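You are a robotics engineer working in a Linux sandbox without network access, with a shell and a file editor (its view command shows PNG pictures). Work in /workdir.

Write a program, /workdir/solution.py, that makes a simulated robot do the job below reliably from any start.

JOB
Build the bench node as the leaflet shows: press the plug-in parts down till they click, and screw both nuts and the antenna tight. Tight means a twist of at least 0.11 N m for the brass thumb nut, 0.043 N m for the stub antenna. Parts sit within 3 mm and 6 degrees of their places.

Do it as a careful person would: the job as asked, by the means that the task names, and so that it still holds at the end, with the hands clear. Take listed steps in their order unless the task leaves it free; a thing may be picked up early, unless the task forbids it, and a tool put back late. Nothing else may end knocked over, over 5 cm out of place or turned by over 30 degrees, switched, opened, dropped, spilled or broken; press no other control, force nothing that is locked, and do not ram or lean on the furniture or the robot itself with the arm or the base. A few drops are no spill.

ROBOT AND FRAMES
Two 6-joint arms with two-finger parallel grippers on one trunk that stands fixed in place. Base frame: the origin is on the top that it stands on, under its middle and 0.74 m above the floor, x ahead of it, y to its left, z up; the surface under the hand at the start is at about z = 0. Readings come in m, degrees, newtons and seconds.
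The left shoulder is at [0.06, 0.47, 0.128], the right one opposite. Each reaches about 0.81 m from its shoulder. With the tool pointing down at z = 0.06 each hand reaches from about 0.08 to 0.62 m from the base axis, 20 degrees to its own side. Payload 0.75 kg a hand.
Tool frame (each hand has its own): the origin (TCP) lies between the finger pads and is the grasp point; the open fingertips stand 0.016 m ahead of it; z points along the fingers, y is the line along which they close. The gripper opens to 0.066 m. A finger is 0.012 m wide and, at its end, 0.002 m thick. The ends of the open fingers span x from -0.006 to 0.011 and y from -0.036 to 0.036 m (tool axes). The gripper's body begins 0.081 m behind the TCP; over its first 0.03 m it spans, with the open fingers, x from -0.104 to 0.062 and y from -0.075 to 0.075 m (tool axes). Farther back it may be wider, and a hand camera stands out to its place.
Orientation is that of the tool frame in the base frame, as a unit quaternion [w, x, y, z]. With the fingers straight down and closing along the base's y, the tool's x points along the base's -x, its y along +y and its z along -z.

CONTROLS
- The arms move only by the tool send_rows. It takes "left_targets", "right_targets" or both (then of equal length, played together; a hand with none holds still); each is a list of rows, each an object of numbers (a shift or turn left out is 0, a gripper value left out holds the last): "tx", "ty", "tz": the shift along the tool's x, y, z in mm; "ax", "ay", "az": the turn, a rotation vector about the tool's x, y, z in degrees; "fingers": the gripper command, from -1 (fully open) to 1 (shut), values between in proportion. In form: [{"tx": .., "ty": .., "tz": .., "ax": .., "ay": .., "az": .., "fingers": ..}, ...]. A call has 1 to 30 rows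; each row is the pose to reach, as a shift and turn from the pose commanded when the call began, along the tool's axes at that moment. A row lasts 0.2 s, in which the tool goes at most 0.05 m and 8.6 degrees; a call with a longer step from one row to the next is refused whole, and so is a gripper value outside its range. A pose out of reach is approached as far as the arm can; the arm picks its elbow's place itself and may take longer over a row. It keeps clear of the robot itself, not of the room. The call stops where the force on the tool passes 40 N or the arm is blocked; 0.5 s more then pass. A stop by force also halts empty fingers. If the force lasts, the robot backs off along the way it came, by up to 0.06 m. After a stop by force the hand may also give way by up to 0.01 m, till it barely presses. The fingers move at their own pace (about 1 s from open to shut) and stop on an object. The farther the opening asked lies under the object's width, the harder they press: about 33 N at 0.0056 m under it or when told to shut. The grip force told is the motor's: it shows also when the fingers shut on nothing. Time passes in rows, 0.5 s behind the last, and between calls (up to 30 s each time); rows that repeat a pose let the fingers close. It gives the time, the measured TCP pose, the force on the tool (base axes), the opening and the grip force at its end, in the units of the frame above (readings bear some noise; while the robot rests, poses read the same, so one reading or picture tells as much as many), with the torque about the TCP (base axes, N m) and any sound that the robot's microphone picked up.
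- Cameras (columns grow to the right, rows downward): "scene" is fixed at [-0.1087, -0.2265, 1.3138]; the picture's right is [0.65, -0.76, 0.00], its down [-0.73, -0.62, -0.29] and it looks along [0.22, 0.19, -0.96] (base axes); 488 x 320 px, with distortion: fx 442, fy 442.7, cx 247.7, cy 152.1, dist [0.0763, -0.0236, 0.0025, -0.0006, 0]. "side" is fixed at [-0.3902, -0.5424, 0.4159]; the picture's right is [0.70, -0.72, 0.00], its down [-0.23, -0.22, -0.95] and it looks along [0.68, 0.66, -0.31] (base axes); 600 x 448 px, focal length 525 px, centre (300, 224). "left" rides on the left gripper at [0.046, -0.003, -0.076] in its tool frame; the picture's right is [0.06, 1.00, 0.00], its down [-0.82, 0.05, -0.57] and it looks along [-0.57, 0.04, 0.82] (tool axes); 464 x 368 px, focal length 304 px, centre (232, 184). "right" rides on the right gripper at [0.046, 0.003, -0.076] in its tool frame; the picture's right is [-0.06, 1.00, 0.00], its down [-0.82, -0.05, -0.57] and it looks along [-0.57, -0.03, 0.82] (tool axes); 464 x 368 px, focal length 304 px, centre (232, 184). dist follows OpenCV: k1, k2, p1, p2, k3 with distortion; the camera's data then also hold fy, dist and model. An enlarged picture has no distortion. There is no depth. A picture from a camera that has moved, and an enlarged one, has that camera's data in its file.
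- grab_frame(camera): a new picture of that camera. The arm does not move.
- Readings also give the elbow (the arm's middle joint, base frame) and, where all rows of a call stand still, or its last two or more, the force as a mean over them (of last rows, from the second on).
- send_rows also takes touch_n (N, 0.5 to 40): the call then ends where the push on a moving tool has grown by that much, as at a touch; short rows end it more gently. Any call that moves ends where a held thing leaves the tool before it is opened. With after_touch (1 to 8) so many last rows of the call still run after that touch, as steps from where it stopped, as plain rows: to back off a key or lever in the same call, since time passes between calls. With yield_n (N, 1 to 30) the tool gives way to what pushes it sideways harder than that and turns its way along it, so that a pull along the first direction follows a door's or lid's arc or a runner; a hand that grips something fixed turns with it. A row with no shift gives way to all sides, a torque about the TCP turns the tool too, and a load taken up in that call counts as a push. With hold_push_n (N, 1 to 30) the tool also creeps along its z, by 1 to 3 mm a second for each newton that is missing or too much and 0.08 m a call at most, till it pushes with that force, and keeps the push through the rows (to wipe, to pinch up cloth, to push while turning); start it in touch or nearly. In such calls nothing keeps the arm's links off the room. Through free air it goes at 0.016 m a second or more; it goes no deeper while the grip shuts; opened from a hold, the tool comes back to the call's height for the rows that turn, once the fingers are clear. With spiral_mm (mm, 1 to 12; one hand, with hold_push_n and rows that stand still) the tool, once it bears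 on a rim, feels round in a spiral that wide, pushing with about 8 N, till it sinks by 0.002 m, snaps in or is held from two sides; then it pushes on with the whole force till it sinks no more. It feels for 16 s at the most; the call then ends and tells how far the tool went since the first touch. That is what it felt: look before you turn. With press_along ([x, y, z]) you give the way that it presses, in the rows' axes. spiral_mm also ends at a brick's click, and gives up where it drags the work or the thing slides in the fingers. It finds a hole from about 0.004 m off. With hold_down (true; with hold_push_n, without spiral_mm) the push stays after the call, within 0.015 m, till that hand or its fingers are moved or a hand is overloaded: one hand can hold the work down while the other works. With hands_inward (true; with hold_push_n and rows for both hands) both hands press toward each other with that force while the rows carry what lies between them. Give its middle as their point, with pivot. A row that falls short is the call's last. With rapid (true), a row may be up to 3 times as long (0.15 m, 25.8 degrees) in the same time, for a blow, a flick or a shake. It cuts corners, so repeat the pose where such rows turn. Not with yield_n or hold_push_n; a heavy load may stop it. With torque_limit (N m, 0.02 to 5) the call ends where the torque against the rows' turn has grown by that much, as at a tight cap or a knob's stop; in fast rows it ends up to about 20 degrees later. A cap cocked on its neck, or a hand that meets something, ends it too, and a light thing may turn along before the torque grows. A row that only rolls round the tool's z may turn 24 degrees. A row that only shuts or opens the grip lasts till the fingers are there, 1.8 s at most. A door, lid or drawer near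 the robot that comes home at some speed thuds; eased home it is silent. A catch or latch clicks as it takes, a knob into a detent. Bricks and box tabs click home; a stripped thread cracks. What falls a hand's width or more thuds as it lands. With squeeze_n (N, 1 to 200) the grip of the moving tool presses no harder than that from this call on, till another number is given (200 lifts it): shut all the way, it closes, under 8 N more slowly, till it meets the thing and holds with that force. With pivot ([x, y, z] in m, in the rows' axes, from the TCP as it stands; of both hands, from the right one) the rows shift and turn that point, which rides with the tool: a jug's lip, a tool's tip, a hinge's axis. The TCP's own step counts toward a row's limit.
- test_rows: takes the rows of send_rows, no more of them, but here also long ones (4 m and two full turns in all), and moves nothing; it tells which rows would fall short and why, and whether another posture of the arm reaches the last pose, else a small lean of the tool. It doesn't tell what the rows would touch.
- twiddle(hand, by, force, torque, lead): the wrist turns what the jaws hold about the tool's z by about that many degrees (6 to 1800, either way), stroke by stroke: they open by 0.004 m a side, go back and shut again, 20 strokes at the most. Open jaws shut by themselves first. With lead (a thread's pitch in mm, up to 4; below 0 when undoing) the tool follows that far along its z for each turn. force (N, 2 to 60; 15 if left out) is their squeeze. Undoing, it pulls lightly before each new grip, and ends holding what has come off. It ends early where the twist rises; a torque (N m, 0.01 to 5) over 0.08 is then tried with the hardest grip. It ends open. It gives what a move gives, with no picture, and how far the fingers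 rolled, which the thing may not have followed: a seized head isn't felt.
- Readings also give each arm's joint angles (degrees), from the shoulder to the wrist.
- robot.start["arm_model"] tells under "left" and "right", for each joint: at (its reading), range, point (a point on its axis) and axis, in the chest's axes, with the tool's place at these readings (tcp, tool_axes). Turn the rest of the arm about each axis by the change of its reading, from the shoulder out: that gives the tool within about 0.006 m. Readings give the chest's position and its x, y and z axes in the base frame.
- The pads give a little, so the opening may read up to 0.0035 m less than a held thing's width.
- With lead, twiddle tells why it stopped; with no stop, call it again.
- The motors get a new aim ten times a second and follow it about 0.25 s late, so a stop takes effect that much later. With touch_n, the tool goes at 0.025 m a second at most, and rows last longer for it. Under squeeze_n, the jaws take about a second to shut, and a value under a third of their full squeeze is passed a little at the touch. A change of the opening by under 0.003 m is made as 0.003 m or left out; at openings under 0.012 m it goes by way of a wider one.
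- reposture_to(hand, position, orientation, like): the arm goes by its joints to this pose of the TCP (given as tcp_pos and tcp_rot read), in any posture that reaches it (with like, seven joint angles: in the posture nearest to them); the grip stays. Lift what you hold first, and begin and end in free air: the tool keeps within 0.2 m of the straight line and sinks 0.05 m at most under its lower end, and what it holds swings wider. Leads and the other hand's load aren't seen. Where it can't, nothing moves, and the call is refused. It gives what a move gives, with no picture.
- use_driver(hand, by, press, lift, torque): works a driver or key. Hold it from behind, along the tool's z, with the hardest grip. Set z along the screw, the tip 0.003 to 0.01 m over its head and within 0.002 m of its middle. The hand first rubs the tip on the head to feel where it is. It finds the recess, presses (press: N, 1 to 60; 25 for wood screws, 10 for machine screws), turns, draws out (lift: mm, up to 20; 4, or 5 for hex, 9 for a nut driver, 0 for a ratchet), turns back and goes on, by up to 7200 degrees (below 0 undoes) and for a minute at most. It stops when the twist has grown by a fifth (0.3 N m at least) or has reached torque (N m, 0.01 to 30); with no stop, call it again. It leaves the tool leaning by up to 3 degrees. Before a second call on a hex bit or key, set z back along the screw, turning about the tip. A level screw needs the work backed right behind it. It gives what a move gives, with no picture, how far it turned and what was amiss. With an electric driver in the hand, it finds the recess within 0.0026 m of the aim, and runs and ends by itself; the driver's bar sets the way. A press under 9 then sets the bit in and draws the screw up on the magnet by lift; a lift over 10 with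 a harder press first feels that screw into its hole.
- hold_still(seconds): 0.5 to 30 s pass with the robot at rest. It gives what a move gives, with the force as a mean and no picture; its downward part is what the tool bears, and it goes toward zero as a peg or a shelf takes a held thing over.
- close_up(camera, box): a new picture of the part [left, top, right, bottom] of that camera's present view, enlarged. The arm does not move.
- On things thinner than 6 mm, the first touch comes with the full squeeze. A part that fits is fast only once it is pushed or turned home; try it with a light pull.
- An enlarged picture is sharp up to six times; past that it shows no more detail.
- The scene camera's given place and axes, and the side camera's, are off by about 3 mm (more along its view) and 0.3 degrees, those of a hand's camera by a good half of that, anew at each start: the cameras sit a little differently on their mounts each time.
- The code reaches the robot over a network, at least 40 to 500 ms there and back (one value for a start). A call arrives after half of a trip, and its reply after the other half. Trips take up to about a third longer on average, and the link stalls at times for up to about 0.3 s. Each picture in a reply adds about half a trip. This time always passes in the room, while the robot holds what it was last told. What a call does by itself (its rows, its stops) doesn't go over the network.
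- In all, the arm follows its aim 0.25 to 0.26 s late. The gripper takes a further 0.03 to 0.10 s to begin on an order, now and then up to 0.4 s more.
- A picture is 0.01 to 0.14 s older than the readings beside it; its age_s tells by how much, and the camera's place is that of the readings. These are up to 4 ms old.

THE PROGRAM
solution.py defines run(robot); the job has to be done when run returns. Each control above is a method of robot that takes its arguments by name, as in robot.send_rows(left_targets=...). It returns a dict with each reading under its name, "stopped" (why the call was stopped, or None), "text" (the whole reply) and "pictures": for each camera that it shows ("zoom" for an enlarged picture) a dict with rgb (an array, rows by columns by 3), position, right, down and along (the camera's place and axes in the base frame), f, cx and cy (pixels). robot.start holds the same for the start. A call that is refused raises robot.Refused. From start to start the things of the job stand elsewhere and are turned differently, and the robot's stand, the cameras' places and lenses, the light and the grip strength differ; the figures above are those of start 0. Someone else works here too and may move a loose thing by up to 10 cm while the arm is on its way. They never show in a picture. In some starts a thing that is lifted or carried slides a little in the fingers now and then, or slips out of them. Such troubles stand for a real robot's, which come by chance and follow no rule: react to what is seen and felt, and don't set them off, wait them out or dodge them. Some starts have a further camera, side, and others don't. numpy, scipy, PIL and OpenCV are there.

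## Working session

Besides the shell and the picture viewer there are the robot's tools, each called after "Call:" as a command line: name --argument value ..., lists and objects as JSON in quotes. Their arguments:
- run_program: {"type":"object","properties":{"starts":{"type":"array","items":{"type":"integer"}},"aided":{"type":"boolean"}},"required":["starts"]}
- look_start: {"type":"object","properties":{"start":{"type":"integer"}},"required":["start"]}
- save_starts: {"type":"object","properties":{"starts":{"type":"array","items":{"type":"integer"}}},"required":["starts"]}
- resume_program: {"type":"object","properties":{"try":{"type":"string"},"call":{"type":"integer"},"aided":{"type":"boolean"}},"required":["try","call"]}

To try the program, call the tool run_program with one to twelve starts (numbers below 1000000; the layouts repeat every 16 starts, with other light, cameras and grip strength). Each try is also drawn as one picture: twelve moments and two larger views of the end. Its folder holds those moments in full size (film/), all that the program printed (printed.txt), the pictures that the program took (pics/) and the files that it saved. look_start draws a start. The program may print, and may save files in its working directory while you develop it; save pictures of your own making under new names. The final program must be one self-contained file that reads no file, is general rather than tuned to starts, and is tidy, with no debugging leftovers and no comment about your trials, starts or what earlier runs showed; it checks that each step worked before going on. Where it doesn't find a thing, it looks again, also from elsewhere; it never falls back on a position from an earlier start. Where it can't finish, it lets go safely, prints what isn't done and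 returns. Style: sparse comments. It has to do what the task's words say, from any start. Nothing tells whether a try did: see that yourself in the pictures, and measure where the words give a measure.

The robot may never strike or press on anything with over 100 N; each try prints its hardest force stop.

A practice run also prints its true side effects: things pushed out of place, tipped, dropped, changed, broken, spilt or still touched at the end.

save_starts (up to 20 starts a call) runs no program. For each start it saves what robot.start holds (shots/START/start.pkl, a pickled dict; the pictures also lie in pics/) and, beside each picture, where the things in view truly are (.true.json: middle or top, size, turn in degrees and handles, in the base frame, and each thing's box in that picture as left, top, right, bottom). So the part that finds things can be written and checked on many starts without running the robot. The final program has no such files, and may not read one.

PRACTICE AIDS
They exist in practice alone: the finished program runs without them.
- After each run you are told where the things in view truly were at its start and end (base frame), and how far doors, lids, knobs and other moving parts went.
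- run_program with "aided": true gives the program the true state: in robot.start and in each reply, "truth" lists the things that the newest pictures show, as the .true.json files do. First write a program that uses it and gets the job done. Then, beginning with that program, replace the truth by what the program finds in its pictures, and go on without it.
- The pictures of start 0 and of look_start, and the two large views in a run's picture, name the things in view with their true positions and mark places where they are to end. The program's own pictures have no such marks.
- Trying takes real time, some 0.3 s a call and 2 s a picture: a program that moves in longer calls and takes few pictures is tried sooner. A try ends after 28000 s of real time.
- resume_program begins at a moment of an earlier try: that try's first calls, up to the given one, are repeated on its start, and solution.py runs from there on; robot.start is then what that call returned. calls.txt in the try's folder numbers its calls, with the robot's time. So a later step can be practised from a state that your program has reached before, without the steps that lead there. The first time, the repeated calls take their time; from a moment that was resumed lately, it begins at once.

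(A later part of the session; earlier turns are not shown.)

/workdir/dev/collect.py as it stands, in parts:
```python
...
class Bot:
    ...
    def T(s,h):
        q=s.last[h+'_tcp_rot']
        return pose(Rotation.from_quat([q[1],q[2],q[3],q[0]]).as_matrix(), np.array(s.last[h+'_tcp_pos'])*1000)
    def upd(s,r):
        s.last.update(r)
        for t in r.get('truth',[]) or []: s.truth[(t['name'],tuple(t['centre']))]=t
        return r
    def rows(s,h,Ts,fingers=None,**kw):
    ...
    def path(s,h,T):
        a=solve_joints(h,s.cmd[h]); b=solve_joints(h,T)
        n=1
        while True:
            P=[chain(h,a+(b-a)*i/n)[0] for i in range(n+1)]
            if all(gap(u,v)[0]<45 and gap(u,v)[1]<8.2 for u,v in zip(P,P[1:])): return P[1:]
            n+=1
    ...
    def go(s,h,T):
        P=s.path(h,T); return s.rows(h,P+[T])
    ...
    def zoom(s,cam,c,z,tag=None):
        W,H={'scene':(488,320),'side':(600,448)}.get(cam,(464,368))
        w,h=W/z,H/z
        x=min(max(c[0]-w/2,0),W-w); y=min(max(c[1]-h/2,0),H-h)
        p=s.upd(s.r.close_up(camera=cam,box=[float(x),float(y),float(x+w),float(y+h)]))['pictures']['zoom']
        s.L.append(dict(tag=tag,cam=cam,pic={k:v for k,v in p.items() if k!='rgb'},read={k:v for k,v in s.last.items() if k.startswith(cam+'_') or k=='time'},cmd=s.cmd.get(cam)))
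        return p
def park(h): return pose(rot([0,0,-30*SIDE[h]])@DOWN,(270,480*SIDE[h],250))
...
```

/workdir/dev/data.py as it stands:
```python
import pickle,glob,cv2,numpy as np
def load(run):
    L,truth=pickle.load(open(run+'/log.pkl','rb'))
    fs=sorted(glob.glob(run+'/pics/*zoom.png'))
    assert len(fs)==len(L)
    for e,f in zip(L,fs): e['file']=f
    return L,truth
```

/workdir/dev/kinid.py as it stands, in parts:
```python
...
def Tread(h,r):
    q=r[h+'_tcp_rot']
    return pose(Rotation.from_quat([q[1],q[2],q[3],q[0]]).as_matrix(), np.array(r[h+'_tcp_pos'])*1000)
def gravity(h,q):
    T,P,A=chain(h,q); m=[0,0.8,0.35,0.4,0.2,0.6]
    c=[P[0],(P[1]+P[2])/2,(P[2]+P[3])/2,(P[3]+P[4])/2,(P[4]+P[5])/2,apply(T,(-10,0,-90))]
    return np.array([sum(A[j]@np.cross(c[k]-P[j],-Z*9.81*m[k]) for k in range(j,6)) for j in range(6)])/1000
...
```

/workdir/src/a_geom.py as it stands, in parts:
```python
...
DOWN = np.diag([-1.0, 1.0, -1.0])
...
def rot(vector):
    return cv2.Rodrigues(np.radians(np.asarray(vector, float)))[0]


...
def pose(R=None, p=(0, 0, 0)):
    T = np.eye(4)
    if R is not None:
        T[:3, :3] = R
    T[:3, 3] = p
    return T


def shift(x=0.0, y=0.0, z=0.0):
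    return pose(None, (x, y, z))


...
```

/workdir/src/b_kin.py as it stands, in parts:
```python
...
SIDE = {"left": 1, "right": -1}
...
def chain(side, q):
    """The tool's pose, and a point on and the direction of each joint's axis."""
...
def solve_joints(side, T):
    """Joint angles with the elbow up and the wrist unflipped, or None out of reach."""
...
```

View /workdir/start0/pics/000_scene.png

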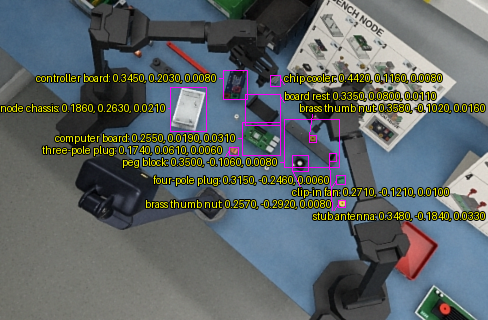

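View /workdir/start0/pics/000_right.png

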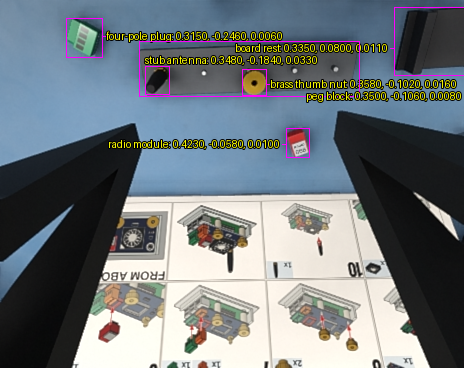

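```bash
cd /workdir; cat truthtab.py mont.py; python3 truthtab.py 0 1 2 3; ls runs shots/0 shots/0/pics; cat dev/kinid.py dev/init_poses.py
```

```text
import json,glob,sys
for s in map(int,sys.argv[1:]):
    T={}
    cams=[]
    for f in sorted(glob.glob(f'shots/{s}/pics/*.true.json')):
        cams.append(f.split('_')[-1].split('.')[0])
        for t in json.load(open(f))['things']:
            T[(t['name'],tuple(t['centre']))]=t
    print('==',s,cams)
    print('; '.join(f"{k[0].replace('brass thumb ','').replace('nylon ','').replace('node ','')} {int(k[1][0]*1000)},{int(k[1][1]*1000)},{int(k[1][2]*1000)} y{int(t['yaw'])}"+(f" t{t['tilt']}" if t['tilt'] else '') for k,t in sorted(T.items())))
import sys,cv2,numpy as np
def mont(fs,out,cols=3,scale=1.0,rot=False,label=True):
    ims=[]
    for f in fs:
        im=cv2.imread(f) if isinstance(f,str) else f.copy()
        if rot: im=im[::-1,::-1].copy()
        if scale!=1: im=cv2.resize(im,None,fx=scale,fy=scale,interpolation=cv2.INTER_AREA if scale<1 else cv2.INTER_CUBIC)
        if label and isinstance(f,str): cv2.putText(im,f.split('/')[-1][:-4],(3,13),0,0.45,(0,255,255),1)
        ims.append(im)
    h=max(i.shape[0] for i in ims); w=max(i.shape[1] for i in ims)
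    rows=(len(ims)+cols-1)//cols
    M=np.zeros((rows*h,min(cols,len(ims))*w,3),np.uint8)
    for k,im in enumerate(ims):
        M[k//cols*h:k//cols*h+im.shape[0],k%cols*w:k%cols*w+im.shape[1]]=im
    cv2.imwrite(out,M)
if __name__=='__main__':
    mont(sys.argv[4:],sys.argv[1],int(sys.argv[2]),float(sys.argv[3]))
== 0 ['left', 'right', 'scene', 'side']
board rest 255,24,11 y-84; board rest 335,80,11 y-90; nut 257,-292,8 y80; nut 358,-102,16 y-81; chip cooler 442,116,8 y-161; clip-in fan 271,-121,10 y102; computer board 255,19,31 y-84; controller board 345,203,8 y-153 t21; four-pole plug 315,-246,6 y-124 t90; chassis 186,263,21 y28; spacer 194,-54,10 y-73; spacer 262,125,10 y-107; peg block 350,-106,8 y-92; radio module 423,-58,10 y108; stub antenna 348,-184,33 y88; three-pole plug 174,61,6 y102 t90
== 1 ['left', 'right', 'scene', 'side']
board rest 235,67,11 y-70; board rest 335,80,11 y-90; nut 174,-201,8 y111; nut 265,-236,8 y30; chip cooler 121,-50,8 y50; clip-in fan 414,38,10 y-1; computer board 237,62,31 y-70; controller board 110,99,8 y-74 t21; four-pole plug 129,-120,6 y-163 t90; chassis 254,-97,21 y99; spacer 131,-164,10 y33; spacer 332,217,10 y-58; peg block 351,-182,8 y-84; radio module 169,-404,10 y99; stub antenna 359,-260,33 y96; three-pole plug 465,-243,6 y24 t90
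== 2 ['left', 'right', 'scene', 'side']
board rest 256,157,11 y-85; board rest 335,130,11 y-90; nut 123,-90,8 y107; nut 373,-200,8 y78; chip cooler 64,83,8 y137; clip-in fan 197,-153,10 y166; computer board 257,151,31 y-85; controller board 440,207,8 y61 t21; four-pole plug 309,-225,6 y-33 t90; chassis 254,-30,21 y-99; spacer 245,-164,10 y32; spacer 471,-45,10 y163; peg block 363,-36,8 y-78; radio module 258,-261,10 y-112; stub antenna 379,-112,33 y102; three-pole plug 137,-36,6 y127 t90
== 3 ['left', 'right', 'scene', 'side']
board rest 262,61,11 y-88; board rest 335,80,11 y-90; nut 265,-41,8 y83; nut 400,-59,8 y155; chip cooler 414,85,8 y-106; clip-in fan 450,-91,10 y-8; computer board 262,55,31 y-88; controller board 131,5,8 y126 t21; four-pole plug 402,19,6 y79 t90; chassis 162,-159,21 y-84; spacer 194,187,10 y146; spacer 430,-248,10 y-127; peg block 351,-133,8 y-93; radio module 123,-311,10 y-108; stub antenna 348,-211,33 y87; three-pole plug 310,-325,6 y62 t90
runs:
002_start0
003_start0
004_start0
005_start0
005_start1
005_start2
005_start3
006_start11
006_start14
006_start2
006_start8

shots/0:
pics
start.pkl

shots/0/pics:
000_left.json
000_left.png
000_left.true.json
000_right.json
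000_right.png
000_right.true.json
000_scene.json
000_scene.png
000_scene.true.json
000_side.json
000_side.png
000_side.true.json
import sys; sys.path.insert(0,'/workdir/dev')
from pm import *
from data import load
import pickle,glob
from scipy.optimize import least_squares
np.set_printoptions(precision=2,suppress=True,linewidth=220)
D=pickle.load(open('/workdir/dev/poses.pkl','rb'))
def Tread(h,r):
    q=r[h+'_tcp_rot']
    return pose(Rotation.from_quat([q[1],q[2],q[3],q[0]]).as_matrix(), np.array(r[h+'_tcp_pos'])*1000)
def gravity(h,q):
    T,P,A=chain(h,q); m=[0,0.8,0.35,0.4,0.2,0.6]
    c=[P[0],(P[1]+P[2])/2,(P[2]+P[3])/2,(P[3]+P[4])/2,(P[4]+P[5])/2,apply(T,(-10,0,-90))]
    return np.array([sum(A[j]@np.cross(c[k]-P[j],-Z*9.81*m[k]) for k in range(j,6)) for j in range(6)])/1000
def samples(run,h):
    L,t=load(run); out=[]
    for e in L:
        if e['cam']!=h or not isinstance(e['tag'],dict) or e['tag']['size'][0]<.1: continue
        f='/workdir/'+e['file'] if not e['file'].startswith('/') else e['file']
        n,T,s=D[f]
        if s<{'node':.6,'computer':.65,'controller':.7}[n]: continue
        v=mkview(f); Tt=Tread(h,e['read']); q=solve_joints(h,Tt)
        out.append(dict(n=n,q=q,cam=inv(Tt)@v.T,rel=inv(v.T)@T,T=T,tag=e['tag'],g=gravity(h,q),e=solve_joints(h,e['cmd'])-q))
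    return out
if __name__=='__main__':
  for run in sorted(glob.glob('/workdir/runs/006_start*')):
    if not os.path.exists(run+'/log.pkl'): continue
    for h in SIDE:
        S=samples(run,h); names=sorted({s['n'] for s in S})
        O={n:[s for s in S if s['n']==n][0] for n in names}
        cen={n:(corners(M[n][0](M[n][1])).min(0)+corners(M[n][0](M[n][1])).max(0))/2 for n in names}
        for mode in ('off','off+he','off+flex','off+flex+he','off+flex+he+play'):
            def res(x):
                r=[]; he=pose(rot(x[15:18]),x[12:15])
                ob={n:pose(rot(x[24+6*i+3:24+6*i+6])@O[n]['T'][:3,:3],x[24+6*i:24+6*i+3]+O[n]['T'][:3,3]) for i,n in enumerate(names)}
                for s in S:
                    T=chain(h,s['q']+x[:6]+x[6:12]*s['g']+x[18:24]*np.tanh(s['g']/0.05))[0]@s['cam']@he@s['rel']; U=ob[s['n']]
                    r+=list((T[:3,3]-U[:3,3])/1.0)+list(rotvec(T@inv(U))/0.3)
                for n in names:
                    r+=list((apply(ob[n],cen[n])-np.array(O[n]['tag']['centre'])*1000)/0.5)
                    if n!='controller': r+=list(ob[n][:2,2]/0.002)+[wrap(heading(ob[n][:,0])-O[n]['tag']['yaw'])/0.4]
                return np.r_[r,x[:6]/10,x[6:12]/(2 if 'flex' in mode else 1e-4),x[12:18]/(np.array([3,3,3,3,3,3]) if 'he' in mode else 1e-4),x[18:24]/(2 if 'play' in mode else 1e-4)]
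            o=least_squares(res,np.zeros(24+6*len(names)),loss='soft_l1'); r=o.fun[:6*len(S)].reshape(-1,6)
            print(run[-8:],h,len(S),mode.ljust(17),'pos %.2f ang %.2f'%(np.median(norm(r[:,:3],axis=1)),np.median(norm(r[:,3:],axis=1))*.3),'off',o.x[:6],*(['flex',o.x[6:12]] if 'flex' in mode else []),*(['he',o.x[12:18]] if 'he' in mode else []),*(['play',o.x[18:24]] if 'play' in mode else []))
import sys; sys.path.insert(0,'/workdir/dev')
from pm import *
from data import load
from mont import mont
import pickle,time,glob
def entries():
    out=[]
    for run in sorted(glob.glob('/workdir/runs/006_start*')+glob.glob('/workdir/runs/007_start*')):
        if not os.path.exists(run+'/log.pkl'): continue
        L,t=load(run)
        out+=[dict(e,run=run) for e in L if isinstance(e['tag'],dict)]
    T0={t['name'].split()[0]:t for c in('scene','side') for t in json.load(open(f'/workdir/shots/0/pics/000_{c}.true.json'))['things']}
    fs=sorted(glob.glob('/workdir/runs/004_start0/pics/*zoom.png'))[3:]
    names=['node']*4+['controller']*4+['computer']*4+['chip']*3+['three-pole']*4+['four-pole']*4+['clip-in']*4+['radio']*3
    out+=[dict(file=f,tag=T0[n],run='004') for f,n in zip(fs,names)]
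    return out
def truthT(t,S):
    k=t['name'].split()[0]; C=corners(S); mid=(C.min(0)+C.max(0))/2
    Rs=[rot(Z*t['yaw'])]
    if k=='controller': Rs=[rot(Z*(t['yaw']+d))@swing(Z,rot(Z*a)@rot(Y*t['tilt'])@Z) for a in range(-90,0,15) for d in(-3,0,3)]
    elif t['tilt']>45: Rs=[rot(Z*(t['yaw']+a))@rot(Y*-90) for a in range(0,360,15)]
    elif k=='clip-in': Rs=[rot(Z*(t['yaw']+a)) for a in (0,90,180,270)]
    return [pose(R,np.array(t['centre'])*1000-R@mid) for R in Rs]
if __name__=='__main__':
    try: D=pickle.load(open('/workdir/dev/poses.pkl','rb'))
    except: D={}
    for name in sys.argv[1:]:
        S=M[name][0](M[name][1]); ims=[]; t0=time.time()
        for e in entries():
            if not e['tag']['name'].startswith(name): continue
            v=mkview(e['file']); Ts=truthT(e['tag'],S); big=e['tag']['size'][0]>.1
            F=Finder(v,Ts[0][:3,3],1.3 if big else .55)
            c=[F.slide(S,T,45 if big else 25) for T in Ts]; c.sort(key=lambda a:-a[0])
            fits=[]
            for sc,_,T in c[:3]:
                # keep the bearing's turn
                T=pose(swing(Ts[0][:3,3]-v.T[:3,3],T[:3,3]-v.T[:3,3])@T[:3,:3],T[:3,3])
                fits.append(fit([v],S,T,(12,8,5,4,3,3),loose=(10,10,10,6,6,6)))
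            f=max(fits,key=lambda f:f.support)
            D[e['file']]=(name,f.T,f.support)
            im=draw(v,S,f.T,crop=230); cv2.putText(im,f'{f.support:.2f} {c[0][0]:.2f}',(2,12),0,.45,(0,255,255)); ims.append(im)
        print(name,len(ims),time.time()-t0)
        mont(ims,f'/tmp/{name}.png',8)
    pickle.dump(D,open('/workdir/dev/poses.pkl','wb'))
```

```bash
cd /workdir; cat > dev/stiff.py <<'E'
import sys; sys.path.insert(0,'/workdir/dev')
from kinid import *
for run in sorted(glob.glob('/workdir/runs/006_start*')):
    if not os.path.exists(run+'/log.pkl'): continue
    L,t=load(run)
    for h in SIDE:
        E=[];TAU=[];G=[]
        for e in L:
            if e['cam']!=h: continue
            r=e['read']; T=Tread(h,r); q=solve_joints(h,T); qc=solve_joints(h,e['cmd'])
            if np.abs(qc-q).max()>2: continue
            _,P,A=chain(h,q); F=np.array(r[h+'_force']); Mo=np.array(r[h+'_wrist_torque'])
            TAU.append([A[j]@(np.cross((T[:3,3]-P[j])/1000,F)+Mo) for j in range(6)]); E.append(qc-q); G.append(gravity(h,q))
        E=np.array(E);TAU=np.array(TAU);G=np.array(G)
        out=[]
        for j in range(6):
            A=np.c_[np.radians(E[:,j]),G[:,j],np.ones(len(E))]; c,*_=np.linalg.lstsq(A,TAU[:,j],rcond=None)
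            out.append('k%.0f g%.2f c%.2f r%.2f|e%.2f..%.2f'%(-c[0],c[1],c[2],np.std(A@c-TAU[:,j]),*np.percentile(E[:,j],[15,85])))
        print(run[-3:],h,len(E),'  '.join(out))
E
python3 dev/stiff.py; head -c 1500 runs/006_start2/calls.txt
```

```text
t11 left 18 k-9 g0.00 c0.16 r0.46|e-0.43..0.23  k-0 g0.03 c0.05 r0.80|e-0.92..0.00  k50 g-5.39 c20.27 r1.67|e-1.24..0.02  k1 g0.32 c0.00 r0.10|e-0.53..0.68  k25 g-4.33 c0.79 r1.40|e0.00..0.50  k1 g-0.39 c-0.01 r0.02|e-0.56..0.11
t11 right 27 k-1 g0.00 c-0.08 r0.36|e-0.14..0.18  k-18 g0.07 c-0.24 r0.60|e-0.81..0.55  k155 g3.45 c-11.55 r1.00|e-0.10..0.84  k3 g0.12 c0.03 r0.11|e-0.63..0.64  k-18 g2.98 c0.00 r1.01|e-0.62..0.01  k1 g-0.63 c0.00 r0.03|e-0.47..0.83
rt2 left 24 k30 g-0.00 c-0.09 r0.44|e-0.21..0.09  k-7 g0.06 c-0.14 r0.43|e-0.83..1.12  k21 g5.04 c-18.76 r1.55|e-0.85..0.07  k1 g0.53 c0.04 r0.09|e0.00..0.71  k55 g2.40 c0.01 r1.08|e-0.12..0.41  k1 g0.39 c-0.00 r0.02|e-0.48..0.27
rt2 right 25 k-28 g0.00 c-0.04 r0.33|e-0.22..0.24  k-8 g0.15 c-0.49 r0.59|e-0.23..0.80  k49 g2.96 c-10.77 r1.66|e-0.79..0.48  k-1 g0.67 c-0.00 r0.11|e-0.42..0.23  k30 g0.34 c0.09 r1.26|e-0.66..0.11  k-1 g0.47 c-0.00 r0.02|e-0.10..0.58
rt8 left 22 k43 g0.00 c0.10 r0.24|e0.00..0.44  k13 g0.06 c-0.43 r0.51|e-0.85..0.49  k95 g3.73 c-13.86 r1.13|e-0.07..0.49  k2 g-0.12 c-0.04 r0.13|e-0.83..0.00  k-30 g4.57 c-0.37 r0.84|e-0.37..0.16  k2 g0.06 c0.00 r0.02|e0.00..0.50
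rt8 right 25 k-13 g0.00 c-0.03 r0.34|e-0.35..0.27  k13 g0.11 c-0.44 r0.65|e-1.35..0.17  k-13 g3.36 c-12.56 r1.61|e0.00..1.02  k6 g0.01 c0.01 r0.10|e-0.43..0.45  k24 g5.11 c-0.73 r1.00|e-0.49..0.28  k1 g-1.66 c0.01 r0.02|e0.00..0.67
1 1.0 s send_rows
2 4.7 s send_rows
3 5.8 s send_rows
4 8.3 s send_rows
5 8.5 s close_up
6 8.8 s close_up
7 9.0 s close_up
8 9.3 s close_up
9 9.6 s close_up
10 9.8 s close_up
11 10.1 s close_up
12 10.3 s close_up
13 10.6 s close_up
14 10.9 s close_up
15 13.9 s send_rows
16 14.1 s close_up
17 16.3 s send_rows
18 16.5 s close_up
19 18.0 s send_rows
20 18.2 s close_up
21 19.9 s send_rows
22 20.1 s close_up
23 22.1 s send_rows
24 22.2 s close_up
25 23.8 s send_rows
26 24.0 s close_up
27 25.8 s send_rows
28 26.0 s close_up
29 28.2 s send_rows
30 28.3 s close_up
31 30.3 s send_rows
32 30.4 s close_up
33 31.4 s send_rows
34 31.7 s close_up
35 34.3 s send_rows
36 34.4 s close_up
37 37.4 s send_rows
38 37.6 s close_up
39 40.2 s send_rows
40 40.4 s close_up
41 42.1 s send_rows
42 42.3 s close_up
43 44.5 s send_rows
44 44.7 s close_up
45 46.4 s send_rows
46 46.6 s close_up
47 48.4 s send_rows
48 48.6 s close_up
49 50.8 s send_rows
50 51.0 s close_up
51 52.9 s send_rows
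52 53.1 s close_up
53 56.3 s send_rows
54 56.4 s close_up
55 58.8 s send_rows
56 59.0 s close_up
57 60.8 s send_rows
58 61.0 s close_up
59 62.5 s send_rows
60 62.7 s close_up
61 65.1 s send_rows
62 65.2 s close_up
63 66.8 s send_rows
64 67.0 s close_up
65 68.0 s send_rows
66 72.1 s send_rows
67 72.2 s close_up
68 75.3 s send_rows
69 75.5 s close_up
70 77.1 s send_rows
71 77.2 s close_up
72 79.0 s send_rows
73 79.2 s close_up
74 80.8 s send_rows
75 81.0 s close_up
76 82.3 s send_rows
77 82.5 s close_up
78 83.8 s send_rows
```

```bash
cd /workdir; cat > dev/x1.py <<'E'
def run(robot):
    b=Bot(robot); b.upd(robot.start); h='right'; out=[]
    log=open('log.txt','w')
    def call(tag,rows,**kw):
        r=b.upd(robot.send_rows(right_targets=rows,**kw))
        log.write(f'## {tag} {kw} {rows[-1]} n{len(rows)}\n{r["text"]}\n'); log.flush()
        D=pose(rot([rows[-1].get(k,0) for k in('ax','ay','az')]),[rows[-1].get(k,0) for k in('tx','ty','tz')])
        b.cmd[h]=b.cmd[h]@D
        out.append((tag,b.cmd[h].copy(),{k:v for k,v in r.items() if k!='pictures'}))
        return r
    def home(T):
        q=Rotation.from_matrix(T[:3,:3]).as_quat()
        r=b.upd(robot.reposture_to(hand=h,position=list(T[:3,3]/1000),orientation=[q[3],q[0],q[1],q[2]])); b.cmd[h]=T
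        log.write('## reposture\n'+r['text']+'\n'); out.append(('home',T.copy(),{k:v for k,v in r.items() if k!='pictures'}))
    b.go('left',park('left'))
    T=pose(rot([0,0,60])@DOWN,(200,-200,150)); b.go(h,T)
    for f in(-1,-.3,.3,.7,1):
        call('fingers',[{'fingers':f}]*3); b.zoom(h,(232,140),1.7,'fingers')
    for p,yaw in(((190,-200),60),((420,-330),0)):
        T=pose(rot([0,0,yaw])@DOWN,(*p,60)); home(shift(z=60)@T); b.go(h,T)
        call('down',[{'tz':25}]*3)
        for i in range(22):
            r=call('step',[{'tz':2}]*4)
            if r['stopped']: break
        for i in range(4): call('up',[{'tz':-10}]*4)
        home(T)
        call('touch',[{'tz':5*i} for i in range(1,14)],touch_n=6)
        call('zero',[{'tz':0}]*4)
        for i in range(3): call('up',[{'tz':-5}]*4)
        home(T)
        call('down',[{'tz':35}]*3)
        call('push',[{'tz':0}]*15,hold_push_n=15)
        call('zero',[{'tz':0}]*4)
        for i in range(3): call('up',[{'tz':-5}]*4)
        home(T)
    log.write(str(robot.test_rows(right_targets=[{'tz':-30}]))+'\n')
    home(shift(z=100)@T); b.go(h,pose(rot([0,0,60])@DOWN,(200,-200,150)))
    for i in range(9): call('pole',[{'tx':10,'ty':17.3}]*3)
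    pickle.dump((out,b.L),open('log.pkl','wb'))
E
(cat src/a_geom.py src/b_kin.py dev/collect.py dev/x1.py) > solution.py
```

```text
(no output)
```

Call:
run_program --starts '[0]'

```text
start 0: the program ran to its end; ended at 131 s after 98 calls; force stops 3, the hardest at 52 N; side effects: none; picture: runs/007_start0/film.png
truly, at the start (base frame, m): node chassis middle [0.186, 0.263, 0.021], turned 28.0 degrees; computer board middle [0.255, 0.019, 0.031], turned -84.0 degrees; controller board middle [0.345, 0.203, 0.008], turned -153.0 degrees; nylon spacer middle [0.194, -0.054, 0.01], turned -73.0 degrees; nylon spacer middle [0.262, 0.125, 0.01], turned -107.0 degrees; chip cooler middle [0.442, 0.116, 0.008], turned -161.0 degrees; brass thumb nut middle [0.257, -0.292, 0.008], turned 80.0 degrees; brass thumb nut middle [0.358, -0.102, 0.016], turned -81.0 degrees; four-pole plug middle [0.315, -0.246, 0.006], turned -124.0 degrees; three-pole plug middle [0.174, 0.061, 0.006], turned 102.0 degrees; radio module middle [0.423, -0.058, 0.01], turned 108.0 degrees; clip-in fan middle [0.271, -0.121, 0.01], turned 102.0 degrees; stub antenna middle [0.348, -0.184, 0.033], turned 88.0 degrees; board rest middle [0.335, 0.08, 0.011], turned -90.0 degrees; peg block middle [0.35, -0.106, 0.008], turned -92.0 degrees; board rest middle [0.255, 0.024, 0.011], turned -84.0 degrees
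truly, at the end (base frame, m): node chassis middle [0.186, 0.263, 0.021], turned 28.0 degrees; computer board middle [0.255, 0.019, 0.031], turned -84.0 degrees; controller board middle [0.345, 0.203, 0.008], turned -153.0 degrees; nylon spacer middle [0.194, -0.054, 0.01], turned -73.0 degrees; nylon spacer middle [0.262, 0.125, 0.01], turned -107.0 degrees; chip cooler middle [0.442, 0.116, 0.008], turned -161.0 degrees; brass thumb nut middle [0.257, -0.292, 0.008], turned 80.0 degrees; brass thumb nut middle [0.358, -0.102, 0.016], turned -81.0 degrees; four-pole plug middle [0.315, -0.246, 0.006], turned -124.0 degrees; three-pole plug middle [0.174, 0.061, 0.006], turned 102.0 degrees; radio module middle [0.423, -0.058, 0.01], turned 108.0 degrees; clip-in fan middle [0.271, -0.121, 0.01], turned 102.0 degrees; stub antenna middle [0.348, -0.184, 0.033], turned 88.0 degrees; knurled nut middle [0.235, 0.444, 0.019], turned 90.0 degrees; grey fuse carrier middle [0.275, 0.52, 0.013], turned -84.0 degrees; knurled nut middle [0.235, 0.396, 0.019], turned 90.0 degrees
```

```bash
cd /workdir; cat > dev/x1a.py <<'E'
import sys; sys.path.insert(0,'/workdir/dev')
from kinid import *
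np.set_printoptions(precision=1,suppress=True,linewidth=220)
out,L=pickle.load(open(sys.argv[1]+'/log.pkl','rb')); h='right'
for tag,C,r in out:
    T=Tread(h,r); q=solve_joints(h,T); qc=solve_joints(h,C)
    _,P,A=chain(h,q); F=np.array(r[h+'_force']); Mo=np.array(r[h+'_wrist_torque'])
    tau=np.array([A[j]@(np.cross((T[:3,3]-P[j])/1000,F)+Mo) for j in range(6)])
    f=lambda a,n:' '.join(f'%{n}f'%x for x in a)
    print(tag[:5].ljust(5),'z%5.1f'%T[2,3],'d',f((C-T)[:3,3],'5.1'),'|e',f(qc-q,'5.2'),'|F',f(F,'5.1'),'|t',f(tau[[1,2,4]],'5.2'),(r['stopped'] or '')[:30], ('%.1f'%(r[h+'_grip_width']*1000)) if tag=='fingers' else '')
E
python3 dev/x1a.py runs/007_start0
```

```text
finge z148.4 d  -1.5  -0.6   1.6 |e -0.04 -0.64  0.35  0.37 -0.22 -0.55 |F   2.4   3.9   0.5 |t  0.09 -1.30 -0.76  66.1
finge z148.1 d  -1.1  -0.9   1.9 |e -0.00 -0.59  0.24  0.17 -0.03  0.20 |F   2.2   4.6   1.0 |t -0.06 -1.60 -0.88  43.1
finge z148.0 d  -1.1  -0.7   2.0 |e -0.01 -0.66  0.30  0.21 -0.18  0.19 |F   2.1   3.6   0.2 |t  0.06 -1.20 -0.79  23.0
finge z147.9 d  -1.0  -0.4   2.1 |e -0.00 -0.61  0.23  0.21 -0.15  0.20 |F   1.9   3.9   0.3 |t  0.03 -1.29 -0.83  10.1
finge z147.9 d  -0.8  -0.4   2.1 |e -0.03 -0.59  0.21  0.21 -0.15  0.16 |F   0.4   2.4  -0.4 |t  0.22 -0.50 -0.41  0.0
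home  z122.1 d  -1.4   0.7  -2.1 |e  0.21  0.28  0.13  0.14 -0.22  0.42 |F   1.1   0.5   2.2 |t -0.58 -0.81 -0.10  
down  z 36.6 d  -1.5  -0.6  -1.6 |e  0.08  0.18  0.16  0.25 -0.06  0.18 |F   1.7   0.3   3.0 |t -0.85 -0.95 -0.06  
step  z 34.2 d  -1.1  -0.6  -1.2 |e  0.05  0.10  0.16  0.17 -0.08  0.20 |F   1.6   0.4   2.0 |t -0.57 -0.75 -0.08  
step  z 31.6 d  -0.5   0.3  -0.6 |e  0.03  0.20 -0.11  0.17  0.10  0.17 |F   1.0   0.7   2.8 |t -0.80 -0.92 -0.07  
step  z 28.6 d   0.0   0.4   0.4 |e -0.03 -0.03 -0.06  0.13  0.03 -0.21 |F  -0.1  -1.5   1.6 |t -0.34  0.20  0.28  
step  z 27.9 d   0.1   0.5  -0.9 |e -0.06  0.08  0.12  0.16 -0.43 -0.26 |F   0.6  -0.1   2.8 |t -0.69 -0.54  0.13  
step  z 26.5 d   0.3  -0.2  -1.5 |e -0.13  0.17  0.16  0.13 -0.39 -0.21 |F   0.2   0.6   2.0 |t -0.53 -0.57  0.01  
step  z 23.6 d   0.1  -0.1  -0.6 |e -0.09  0.04  0.10  0.13 -0.20 -0.17 |F   0.5   1.7   2.2 |t -0.74 -1.09 -0.25  
step  z 22.1 d   0.3  -0.1  -1.1 |e -0.12  0.13  0.11  0.13 -0.30 -0.21 |F   1.5   0.3   3.4 |t -0.98 -0.99 -0.05  
step  z 19.5 d  -0.1  -0.2  -0.5 |e -0.06  0.00  0.13  0.13 -0.19 -0.15 |F   1.1   1.3   2.9 |t -0.92 -1.18 -0.20  
step  z 16.8 d   0.4   0.4   0.2 |e -0.12 -0.07  0.04  0.17 -0.20 -0.23 |F  -0.1   0.1   1.8 |t -0.46 -0.33  0.07  
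step  z 15.2 d   0.5  -0.2  -0.2 |e -0.17  0.00  0.05  0.13 -0.12 -0.25 |F   0.5   0.5  10.3 |t -2.98 -2.32  0.05  
step  z 15.1 d   0.6  -0.2  -2.1 |e -0.18  0.29  0.16  0.13 -0.51 -0.27 |F   0.0  -1.6  20.7 |t -5.70 -3.56  0.63  
step  z 15.1 d   0.6  -0.1  -4.1 |e -0.17  0.60  0.26  0.13 -0.92 -0.26 |F  -0.7  -4.4  22.4 |t -5.83 -2.71  1.26  
step  z 15.1 d   0.6  -0.1  -6.1 |e -0.17  0.90  0.37  0.13 -1.34 -0.26 |F  -3.3  -7.4  30.5 |t -7.72 -2.80  2.12  
step  z 15.1 d   0.6  -0.1  -8.1 |e -0.15  1.29  0.37  0.09 -1.56 -0.22 |F  -3.9  -9.1  37.7 |t -9.53 -3.50  2.61  
step  z 15.5 d   1.6  -1.3 -10.5 |e -0.30  1.62  0.55 -0.17 -1.94 -0.34 |F   0.3   0.5   0.0 |t  0.10 -0.08  0.04 stopped in row 2 (right hand): 
up    z 18.2 d   3.1   3.3  -3.2 |e -0.21  0.63 -0.04 -0.10 -1.52 -0.14 |F   0.1   0.2  -3.6 |t  0.89  0.54 -0.20  
up    z 27.3 d   3.0   3.6  -2.3 |e -0.17  0.53 -0.12 -0.10 -1.33 -0.26 |F   0.1   1.2  -4.1 |t  0.94  0.31 -0.39  
up    z 36.8 d   3.2   4.1  -1.8 |e -0.16  0.54 -0.26 -0.10 -1.20 -0.26 |F  -0.8  -1.0  -4.0 |t  1.19  1.30  0.13  
up    z 46.3 d   2.9   3.9  -1.3 |e -0.13  0.42 -0.22 -0.10 -1.12 -0.23 |F  -0.7   0.2  -4.5 |t  1.21  0.98 -0.12  
home  z 48.8 d   3.0   5.8  11.2 |e  0.04 -1.44 -0.89 -0.14  0.33  0.12 |F  -0.7  -1.4  -3.2 |t  0.91  1.19  0.14  
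touch z 15.5 d  -0.6  -0.5 -20.5 |e -0.00  2.99  1.32  0.13 -4.38 -0.09 |F   2.1   0.9   1.8 |t -0.87 -1.23 -0.48 stopped in row 11 (right hand) 
zero  z 15.4 d   0.7   1.2 -20.4 |e -0.04  3.03  1.24  0.03 -4.84 -0.06 |F   0.6  -0.6  -0.5 |t  0.07  0.11 -0.05  
up    z 15.7 d   2.0   4.0 -15.7 |e -0.04  2.22  1.09  0.06 -4.86 -0.08 |F   0.8   0.5  -2.5 |t  0.54  0.09 -0.28  
up    z 18.0 d   2.8   6.6 -13.0 |e -0.05  1.84  0.86  0.22 -4.90 -0.19 |F  -0.4   0.0  -3.3 |t  0.85  0.63 -0.13  
up    z 23.2 d   3.2   6.8 -13.2 |e -0.10  1.88  0.84  0.21 -4.92 -0.24 |F   0.5  -1.0  -4.4 |t  1.20  1.06 -0.06  
home  z 47.4 d   2.9   6.1  12.6 |e -0.11 -1.69 -0.92  0.20  0.41 -0.22 |F  -0.2  -0.2  -3.2 |t  0.78  0.67 -0.15  
down  z 25.2 d   0.8  -0.2  -0.2 |e -0.22  0.02  0.03  0.13 -0.11 -0.30 |F   0.7   1.1   3.4 |t -1.01 -1.14 -0.12  
push  z 15.3 d   0.8  -0.4   9.7 |e -0.26 -1.29 -0.76  0.18  2.25 -0.38 |F   0.3   1.0   6.4 |t -1.85 -1.63 -0.03 stopped in row 5 (right hand): 
zero  z 15.3 d   0.8  -0.4   9.7 |e -0.26 -1.29 -0.76  0.18  2.25 -0.38 |F   1.4   2.0  -0.8 |t -0.04 -0.82 -0.49  
up    z 15.8 d   2.9   3.6  14.2 |e -0.28 -1.89 -1.13  0.15  1.96 -0.38 |F  -0.2  -1.2  -3.0 |t  0.88  0.98  0.08  
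up    z 18.9 d   2.8   3.8  16.1 |e -0.22 -2.23 -1.14  0.10  2.07 -0.29 |F   0.5  -0.9  -3.3 |t  0.90  0.82 -0.03  
up    z 24.3 d   3.0   4.1  15.7 |e -0.25 -2.16 -1.12  0.14  1.81 -0.34 |F  -1.2  -1.0  -3.3 |t  0.96  1.13  0.11  
home  z 47.1 d   3.1   5.6  12.9 |e -0.18 -1.79 -0.87  0.20  0.46 -0.29 |F  -0.7  -0.7  -3.8 |t  1.10  1.15  0.07  
home  z114.8 d   3.6   0.3   5.2 |e -0.15 -0.31 -0.63 -0.01 -0.04  0.43 |F  -4.8  -2.3  -1.1 |t  0.41  1.82  0.97  
down  z 33.9 d   1.2   0.1   1.1 |e -0.12 -0.10 -0.10  0.16 -0.10 -0.21 |F   1.3  -0.2   2.2 |t -0.82 -0.83 -0.09  
step  z 31.5 d   1.4   0.3   1.5 |e -0.06 -0.22 -0.01  0.06 -0.28 -0.09 |F   0.4  -0.4   0.6 |t -0.12 -0.09  0.09  
step  z 29.7 d   0.9   0.2   1.3 |e -0.07 -0.22  0.04  0.11 -0.22 -0.13 |F   0.3   0.6   2.4 |t -0.84 -0.64  0.04  
step  z 27.6 d   0.9  -0.1   1.4 |e -0.09 -0.30  0.15  0.06 -0.36 -0.12 |F   0.5   0.8   1.9 |t -0.65 -0.59  0.01  
step  z 26.4 d   0.6  -0.1   0.6 |e -0.07 -0.26  0.27  0.06 -0.52 -0.10 |F   0.5   0.4   2.1 |t -0.74 -0.61  0.01  
step  z 24.5 d   0.4   0.2   0.5 |e -0.06 -0.15  0.11  0.16 -0.26 -0.15 |F   0.9   0.8   2.4 |t -0.90 -0.86 -0.08  
step  z 23.0 d   0.0   0.0   0.0 |e -0.07 -0.16  0.25  0.16 -0.39 -0.16 |F   1.1   0.3   2.4 |t -0.89 -0.85 -0.07  
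step  z 20.7 d   0.2   0.0   0.3 |e -0.08 -0.16  0.19  0.16 -0.32 -0.17 |F   1.1  -0.2   1.7 |t -0.60 -0.61 -0.03  
step  z 18.1 d   0.2  -0.1   0.9 |e -0.09 -0.24  0.16  0.16 -0.23 -0.19 |F   0.3   0.5   1.5 |t -0.49 -0.40  0.04  
step  z 16.5 d   0.1  -0.2   0.5 |e -0.10 -0.21  0.22  0.16 -0.31 -0.20 |F   0.4   0.1   1.8 |t -0.63 -0.48  0.03  
step  z 15.4 d  -0.1   0.0  -0.4 |e -0.01 -0.10  0.26  0.03 -0.41 -0.02 |F   0.0   0.9  13.0 |t -4.88 -3.05  0.12  
step  z 15.4 d  -0.1   0.0  -2.4 |e -0.01  0.13  0.37  0.03 -0.75 -0.02 |F  -1.8  -0.6  17.4 |t -6.37 -3.29  0.53  
step  z 15.3 d  -0.1   0.0  -4.3 |e -0.03  0.40  0.38  0.08 -0.93 -0.08 |F  -4.1  -1.9  21.3 |t -7.46 -3.10  1.18  
step  z 15.3 d   0.0   0.0  -6.3 |e -0.06  0.71  0.37  0.13 -1.12 -0.14 |F  -6.5  -2.6  24.3 |t -8.29 -2.83  1.71  
step  z 15.3 d   0.0   0.0  -8.3 |e -0.06  0.94  0.47  0.13 -1.45 -0.14 |F  -9.5  -4.2  28.8 |t -9.59 -2.57  2.44  
step  z 15.2 d   0.0   0.0 -10.2 |e -0.02  1.25  0.44  0.05 -1.58 -0.05 |F -10.2  -4.6  33.4 |t -11.19 -3.29  2.67  
step  z 15.2 d   0.0   0.0 -12.2 |e -0.04  1.54  0.44  0.10 -1.77 -0.11 |F -13.3  -4.9  35.6 |t -11.66 -2.63  3.30  
step  z 15.5 d   0.1   0.0 -14.5 |e -0.07  1.89  0.44  0.16 -2.00 -0.17 |F   0.2   0.0   6.3 |t -2.53 -1.66 -0.12 stopped in row 3 (right hand): 
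up    z 16.3 d   4.1   1.6  -5.3 |e -0.03  0.68  0.17  0.07 -1.97 -0.07 |F  -1.1   0.1  -2.8 |t  1.04  0.89  0.04  
up    z 24.4 d   4.8   1.7  -3.4 |e -0.08  0.47  0.04  0.14 -1.79 -0.17 |F  -1.0  -0.4  -2.8 |t  1.03  0.93  0.06  
up    z 34.0 d   4.1   1.5  -3.0 |e -0.07  0.30  0.21  0.14 -1.79 -0.15 |F  -0.1   0.2  -3.9 |t  1.34  0.80 -0.17  
up    z 44.0 d   4.3   1.5  -3.0 |e -0.09  0.32  0.19  0.14 -1.78 -0.16 |F  -0.5   0.3  -3.8 |t  1.34  0.94 -0.08  
home  z 45.3 d   5.7   2.0  14.7 |e -0.07 -1.58 -0.93  0.09  0.51 -0.12 |F   0.1   0.7  -1.9 |t  0.59  0.24 -0.19  
touch z 15.4 d   0.5  -0.2 -20.4 |e -0.11  2.46  0.93  0.13 -3.44 -0.19 |F  -1.2  -0.1   6.0 |t -2.34 -1.15  0.07 stopped in row 11 (right hand) 
zero  z 15.5 d   0.5  -0.2 -20.5 |e -0.11  2.47  0.94  0.13 -3.45 -0.19 |F   0.6  -0.9   1.4 |t -0.59 -0.45 -0.07  
up    z 16.0 d   2.0   0.8 -16.0 |e -0.06  1.86  0.84  0.14 -3.36 -0.14 |F   0.3   0.3  -1.7 |t  0.45  0.10 -0.24  
up    z 16.5 d   4.2   1.5 -11.5 |e -0.08  1.33  0.59  0.14 -3.20 -0.16 |F  -0.4  -0.7  -3.6 |t  1.31  0.96 -0.02  
up    z 19.0 d   4.8   1.7  -9.0 |e -0.08  0.93  0.64  0.12 -3.20 -0.15 |F  -0.7  -1.2  -3.5 |t  1.32  1.11  0.07  
home  z 41.9 d   6.6   2.0  18.1 |e -0.14 -2.07 -0.95  0.14  0.52 -0.33 |F  -0.2   0.0  -3.4 |t  1.21  0.80 -0.09  
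down  z 25.5 d   1.3   0.1  -0.5 |e -0.07  0.11 -0.06  0.03 -0.31 -0.08 |F   2.1   0.7   1.5 |t -0.67 -1.06 -0.31  
push  z 15.5 d   1.0  -0.1   9.5 |e -0.11 -0.82 -0.95  0.11  1.98 -0.17 |F  -5.9  -2.2  19.5 |t -6.64 -2.10  1.41  
zero  z 15.5 d   1.0  -0.1   9.5 |e -0.11 -0.82 -0.95  0.11  1.98 -0.17 |F  -5.1  -2.5  19.5 |t -6.74 -2.37  1.26  
up    z 15.6 d   1.0   0.0  14.4 |e -0.10 -1.34 -1.27  0.11  2.82 -0.16 |F  -0.7  -1.3   7.9 |t -3.08 -1.62  0.06  
up    z 15.8 d   3.2   0.9  19.2 |e -0.13 -1.90 -1.51  0.19  2.86 -0.24 |F  -0.4  -1.4   0.1 |t -0.11  0.14  0.00  
up    z 16.0 d   5.4   1.5  24.0 |e -0.14 -2.43 -1.79  0.14  2.94 -0.23 |F  -1.8  -1.0  -2.0 |t  0.86  1.11  0.27  
home  z 41.7 d   6.8   2.0  18.3 |e -0.13 -2.12 -0.92  0.10  0.43 -0.18 |F  -1.2  -0.1  -4.0 |t  1.51  1.29  0.09  
home  z141.1 d   2.6   0.1  18.9 |e -0.17 -2.03 -1.04  0.08  0.45 -0.19 |F  -0.2  -0.1  -3.0 |t  1.06  0.82 -0.07  
pole  z142.3 d   0.3   0.2   7.7 |e -0.17 -1.21 -0.29  0.21  0.22 -0.33 |F   3.2   4.0   0.7 |t -0.16 -1.66 -1.00  
pole  z142.7 d  -0.6   0.5   7.3 |e -0.00 -1.26 -0.19  0.22  0.09 -0.22 |F   3.0   5.6   0.9 |t -0.17 -2.09 -1.26  
pole  z143.8 d   0.2  -1.3   6.2 |e -0.18 -1.28  0.02  0.11  0.21 -0.47 |F   1.5   4.7   0.4 |t -0.14 -1.65 -1.09  
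pole  z144.0 d  -4.7  -1.2   6.0 |e  0.74 -1.47  0.23  0.22  0.18  0.52 |F   1.4   3.9   0.2 |t -0.17 -1.43 -1.00  
pole  z144.1 d -23.8  -1.2   5.9 |e  4.67 -2.10  0.85  0.22  0.19  4.45 |F   1.6   3.4   0.7 |t -0.29 -1.41 -0.88  
pole  z144.0 d -43.7  -1.0   6.0 |e  8.84 -2.49  1.19  0.22  0.24  8.63 |F   0.7   4.3   0.8 |t -0.29 -1.62 -1.00  
pole  z143.9 d -63.6  -0.8   6.1 |e 13.07 -2.71  1.38  0.21  0.11 12.91 |F   1.4   3.1  -0.3 |t  0.02 -1.00 -0.79  
pole  z143.9 d -83.6  -0.7   6.1 |e 17.31 -2.55  1.23  0.21  0.10 17.15 |F   1.6   3.8  -0.3 |t  0.03 -1.21 -0.93  
pole  z143.7 d -103.6  -0.4   6.3 |e 21.53 -2.10  0.76  0.21  0.11 21.37 |F   1.3   3.5   0.0 |t -0.05 -1.19 -0.85  
```

```bash
cd /workdir; grep -v -E '^(time|left_|right_|chest|## step|## up|## repos|## zero|## fing|## down)' runs/007_start0/log.txt | cut -c1-420 | uniq -c | head -60; sed -n 1,22p runs/007_start0/log.txt | cut -c1-200
```

```text
      5 right joints allow a turn about the tool's z of: [170.0, -170.0]
     16 right joints allow a turn about the tool's z of: [170.0, -180.0]
      1 stops so far: 1, the hardest at 48 N
      1 stopped in row 2 (right hand): the force on the tool passed its limit at 48 N (the readings are from after the stop); the commanded pose is now the measured one
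      1 right joints allow a turn about the tool's z of: [170.0, -180.0]
      1 stops so far: 1, the hardest at 48 N
      1 right joints allow a turn about the tool's z of: [170.0, -180.0]
      1 stops so far: 1, the hardest at 48 N
      1 right joints allow a turn about the tool's z of: [170.0, -180.0]
      1 stops so far: 1, the hardest at 48 N
      1 right joints allow a turn about the tool's z of: [170.0, -180.0]
      2 stops so far: 1, the hardest at 48 N
      1 ## touch {'touch_n': 6} {'tz': 65} n13
      1 right joints allow a turn about the tool's z of: [170.0, -180.0]
      1 stops so far: 1, the hardest at 48 N
      1 stopped in row 11 (right hand): the force on the tool changed by as much as was asked; the commanded pose now lies on the row's line, as far along as the tool got
      1 right joints allow a turn about the tool's z of: [170.0, -180.0]
      1 stops so far: 1, the hardest at 48 N
      1 right joints allow a turn about the tool's z of: [170.0, -180.0]
      1 stops so far: 1, the hardest at 48 N
      1 right joints allow a turn about the tool's z of: [170.0, -180.0]
      1 stops so far: 1, the hardest at 48 N
      1 right joints allow a turn about the tool's z of: [170.0, -180.0]
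      2 stops so far: 1, the hardest at 48 N
      1 right joints allow a turn about the tool's z of: [170.0, -180.0]
      1 stops so far: 1, the hardest at 48 N
      1 ## push {'hold_push_n': 15} {'tz': 0} n15
      1 right joints allow a turn about the tool's z of: [170.0, -180.0]
      1 stops so far: 2, the hardest at 52 N
      1 stopped in row 5 (right hand): the force on the tool passed its limit at 52 N (the readings are from after the stop); the commanded pose is now the measured one
      1 right joints allow a turn about the tool's z of: [170.0, -180.0]
      1 stops so far: 2, the hardest at 52 N
      1 right joints allow a turn about the tool's z of: [170.0, -180.0]
      1 stops so far: 2, the hardest at 52 N
      1 right joints allow a turn about the tool's z of: [170.0, -180.0]
      1 stops so far: 2, the hardest at 52 N
      1 right joints allow a turn about the tool's z of: [170.0, -180.0]
      3 stops so far: 2, the hardest at 52 N
      1 right joints allow a turn about the tool's z of: [150.0, -190.0]
      1 stops so far: 2, the hardest at 52 N
      1 right joints allow a turn about the tool's z of: [150.0, -190.0]
      1 stops so far: 2, the hardest at 52 N
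      1 right joints allow a turn about the tool's z of: [150.0, -190.0]
      1 stops so far: 2, the hardest at 52 N
      1 right joints allow a turn about the tool's z of: [150.0, -190.0]
      1 stops so far: 2, the hardest at 52 N
      1 right joints allow a turn about the tool's z of: [150.0, -190.0]
      1 stops so far: 2, the hardest at 52 N
      1 right joints allow a turn about the tool's z of: [150.0, -190.0]
      1 stops so far: 2, the hardest at 52 N
      1 right joints allow a turn about the tool's z of: [150.0, -190.0]
      1 stops so far: 2, the hardest at 52 N
      1 right joints allow a turn about the tool's z of: [150.0, -190.0]
      1 stops so far: 2, the hardest at 52 N
      1 right joints allow a turn about the tool's z of: [150.0, -190.0]
      1 stops so far: 2, the hardest at 52 N
      1 right joints allow a turn about the tool's z of: [150.0, -190.0]
      1 stops so far: 2, the hardest at 52 N
      1 right joints allow a turn about the tool's z of: [150.0, -190.0]
      1 stops so far: 2, the hardest at 52 N
## fingers {} {'fingers': -1} n3
time: 6.7
left_tcp_pos: [0.2703, 0.4802, 0.2484]
left_tcp_rot: [0.002, 0.257, 0.966, -0.006]
left_force: [3.1, -0.4, 2.2]
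left_mean force: [3.49, -0.14, 1.53]
left_wrist_torque: [0.02, -0.01, 0.0]
left_grip_width: 0.0661
left_gripper_force: 0.2
left_joint angles: [-3.6, -28.0, 0.0, 112.8, 0.7, 95.2, -33.3]
left_elbow: [-0.0279, 0.4651, 0.421]
right_tcp_pos: [0.2015, -0.1994, 0.1484]
right_tcp_rot: [-0.002, -0.497, 0.868, -0.005]
right_force: [2.4, 3.9, 0.5]
right_mean force: [2.58, 4.57, 1.14]
right_wrist_torque: [-0.11, 0.11, -0.03]
right_grip_width: 0.0661
right_gripper_force: 0.1
right_joint angles: [62.6, -7.6, 0.0, 114.1, -0.3, 74.0, 3.1]
right_elbow: [0.0689, -0.453, 0.4332]
right joints allow a turn about the tool's z of: [170.0, -170.0]
chest position: [0.0001, 0.0001, 0.1281]
```

```bash
cd /workdir; grep -n -i -E 'short|would|reach|hold|push' runs/007_start0/log.txt | cut -c1-500 | tail -22; grep -A45 '## reposture' runs/007_start0/log.txt | sed -n 1,24p | grep -v left_; python3 mont.py /tmp/m.png 3 1.3 runs/007_start0/pics/*zoom.png
```

```text
785:## push {'hold_push_n': 15} {'tz': 0} n15
1662:## push {'hold_push_n': 15} {'tz': 0} n15
1803:{'stopped': None, 'text': 'every row is in reach', 'every row is in reach': '', 'pictures': {}}
1915:right hand out of reach, approached as far as the arm can: row 1 (row 1: the arm would meet the robot's body; short by 0.004 m and 0.0 degrees)
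1938:right hand out of reach, approached as far as the arm can: row 1 (row 1: the arm would meet the robot's body; short by 0.019 m and 0.0 degrees)
1961:right hand out of reach, approached as far as the arm can: row 1 (row 1: the arm would meet the robot's body; short by 0.02 m and 0.0 degrees)
1984:right hand out of reach, approached as far as the arm can: row 1 (row 1: the arm would meet the robot's body; short by 0.021 m and 0.0 degrees)
2007:right hand out of reach, approached as far as the arm can: row 1 (row 1: the arm would meet the robot's body; short by 0.02 m and 0.0 degrees)
2030:right hand out of reach, approached as far as the arm can: row 1 (row 1: the arm would meet the robot's body; short by 0.019 m and 0.0 degrees)
## reposture
time: 14.4
right_tcp_pos: [0.1914, -0.2007, 0.1221]
right_tcp_rot: [0.002, -0.502, 0.865, 0.0]
right_force: [1.1, 0.5, 2.2]
right_wrist_torque: [-0.09, 0.02, 0.03]
right_grip_width: 0.0
right_gripper_force: 25.7
right_joint angles: [64.1, -7.4, 0.0, 119.2, -0.1, 68.0, 3.8]
right_elbow: [0.0691, -0.4509, 0.433]
chest position: [0.0001, 0.0001, 0.1281]
chest axes: [[1.0, 0.0, 0.0], [0.0, 1.0, 0.0], [0.0, 0.0, 1.0]]
## down {} {'tz': 25} n3
time: 16.9
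```

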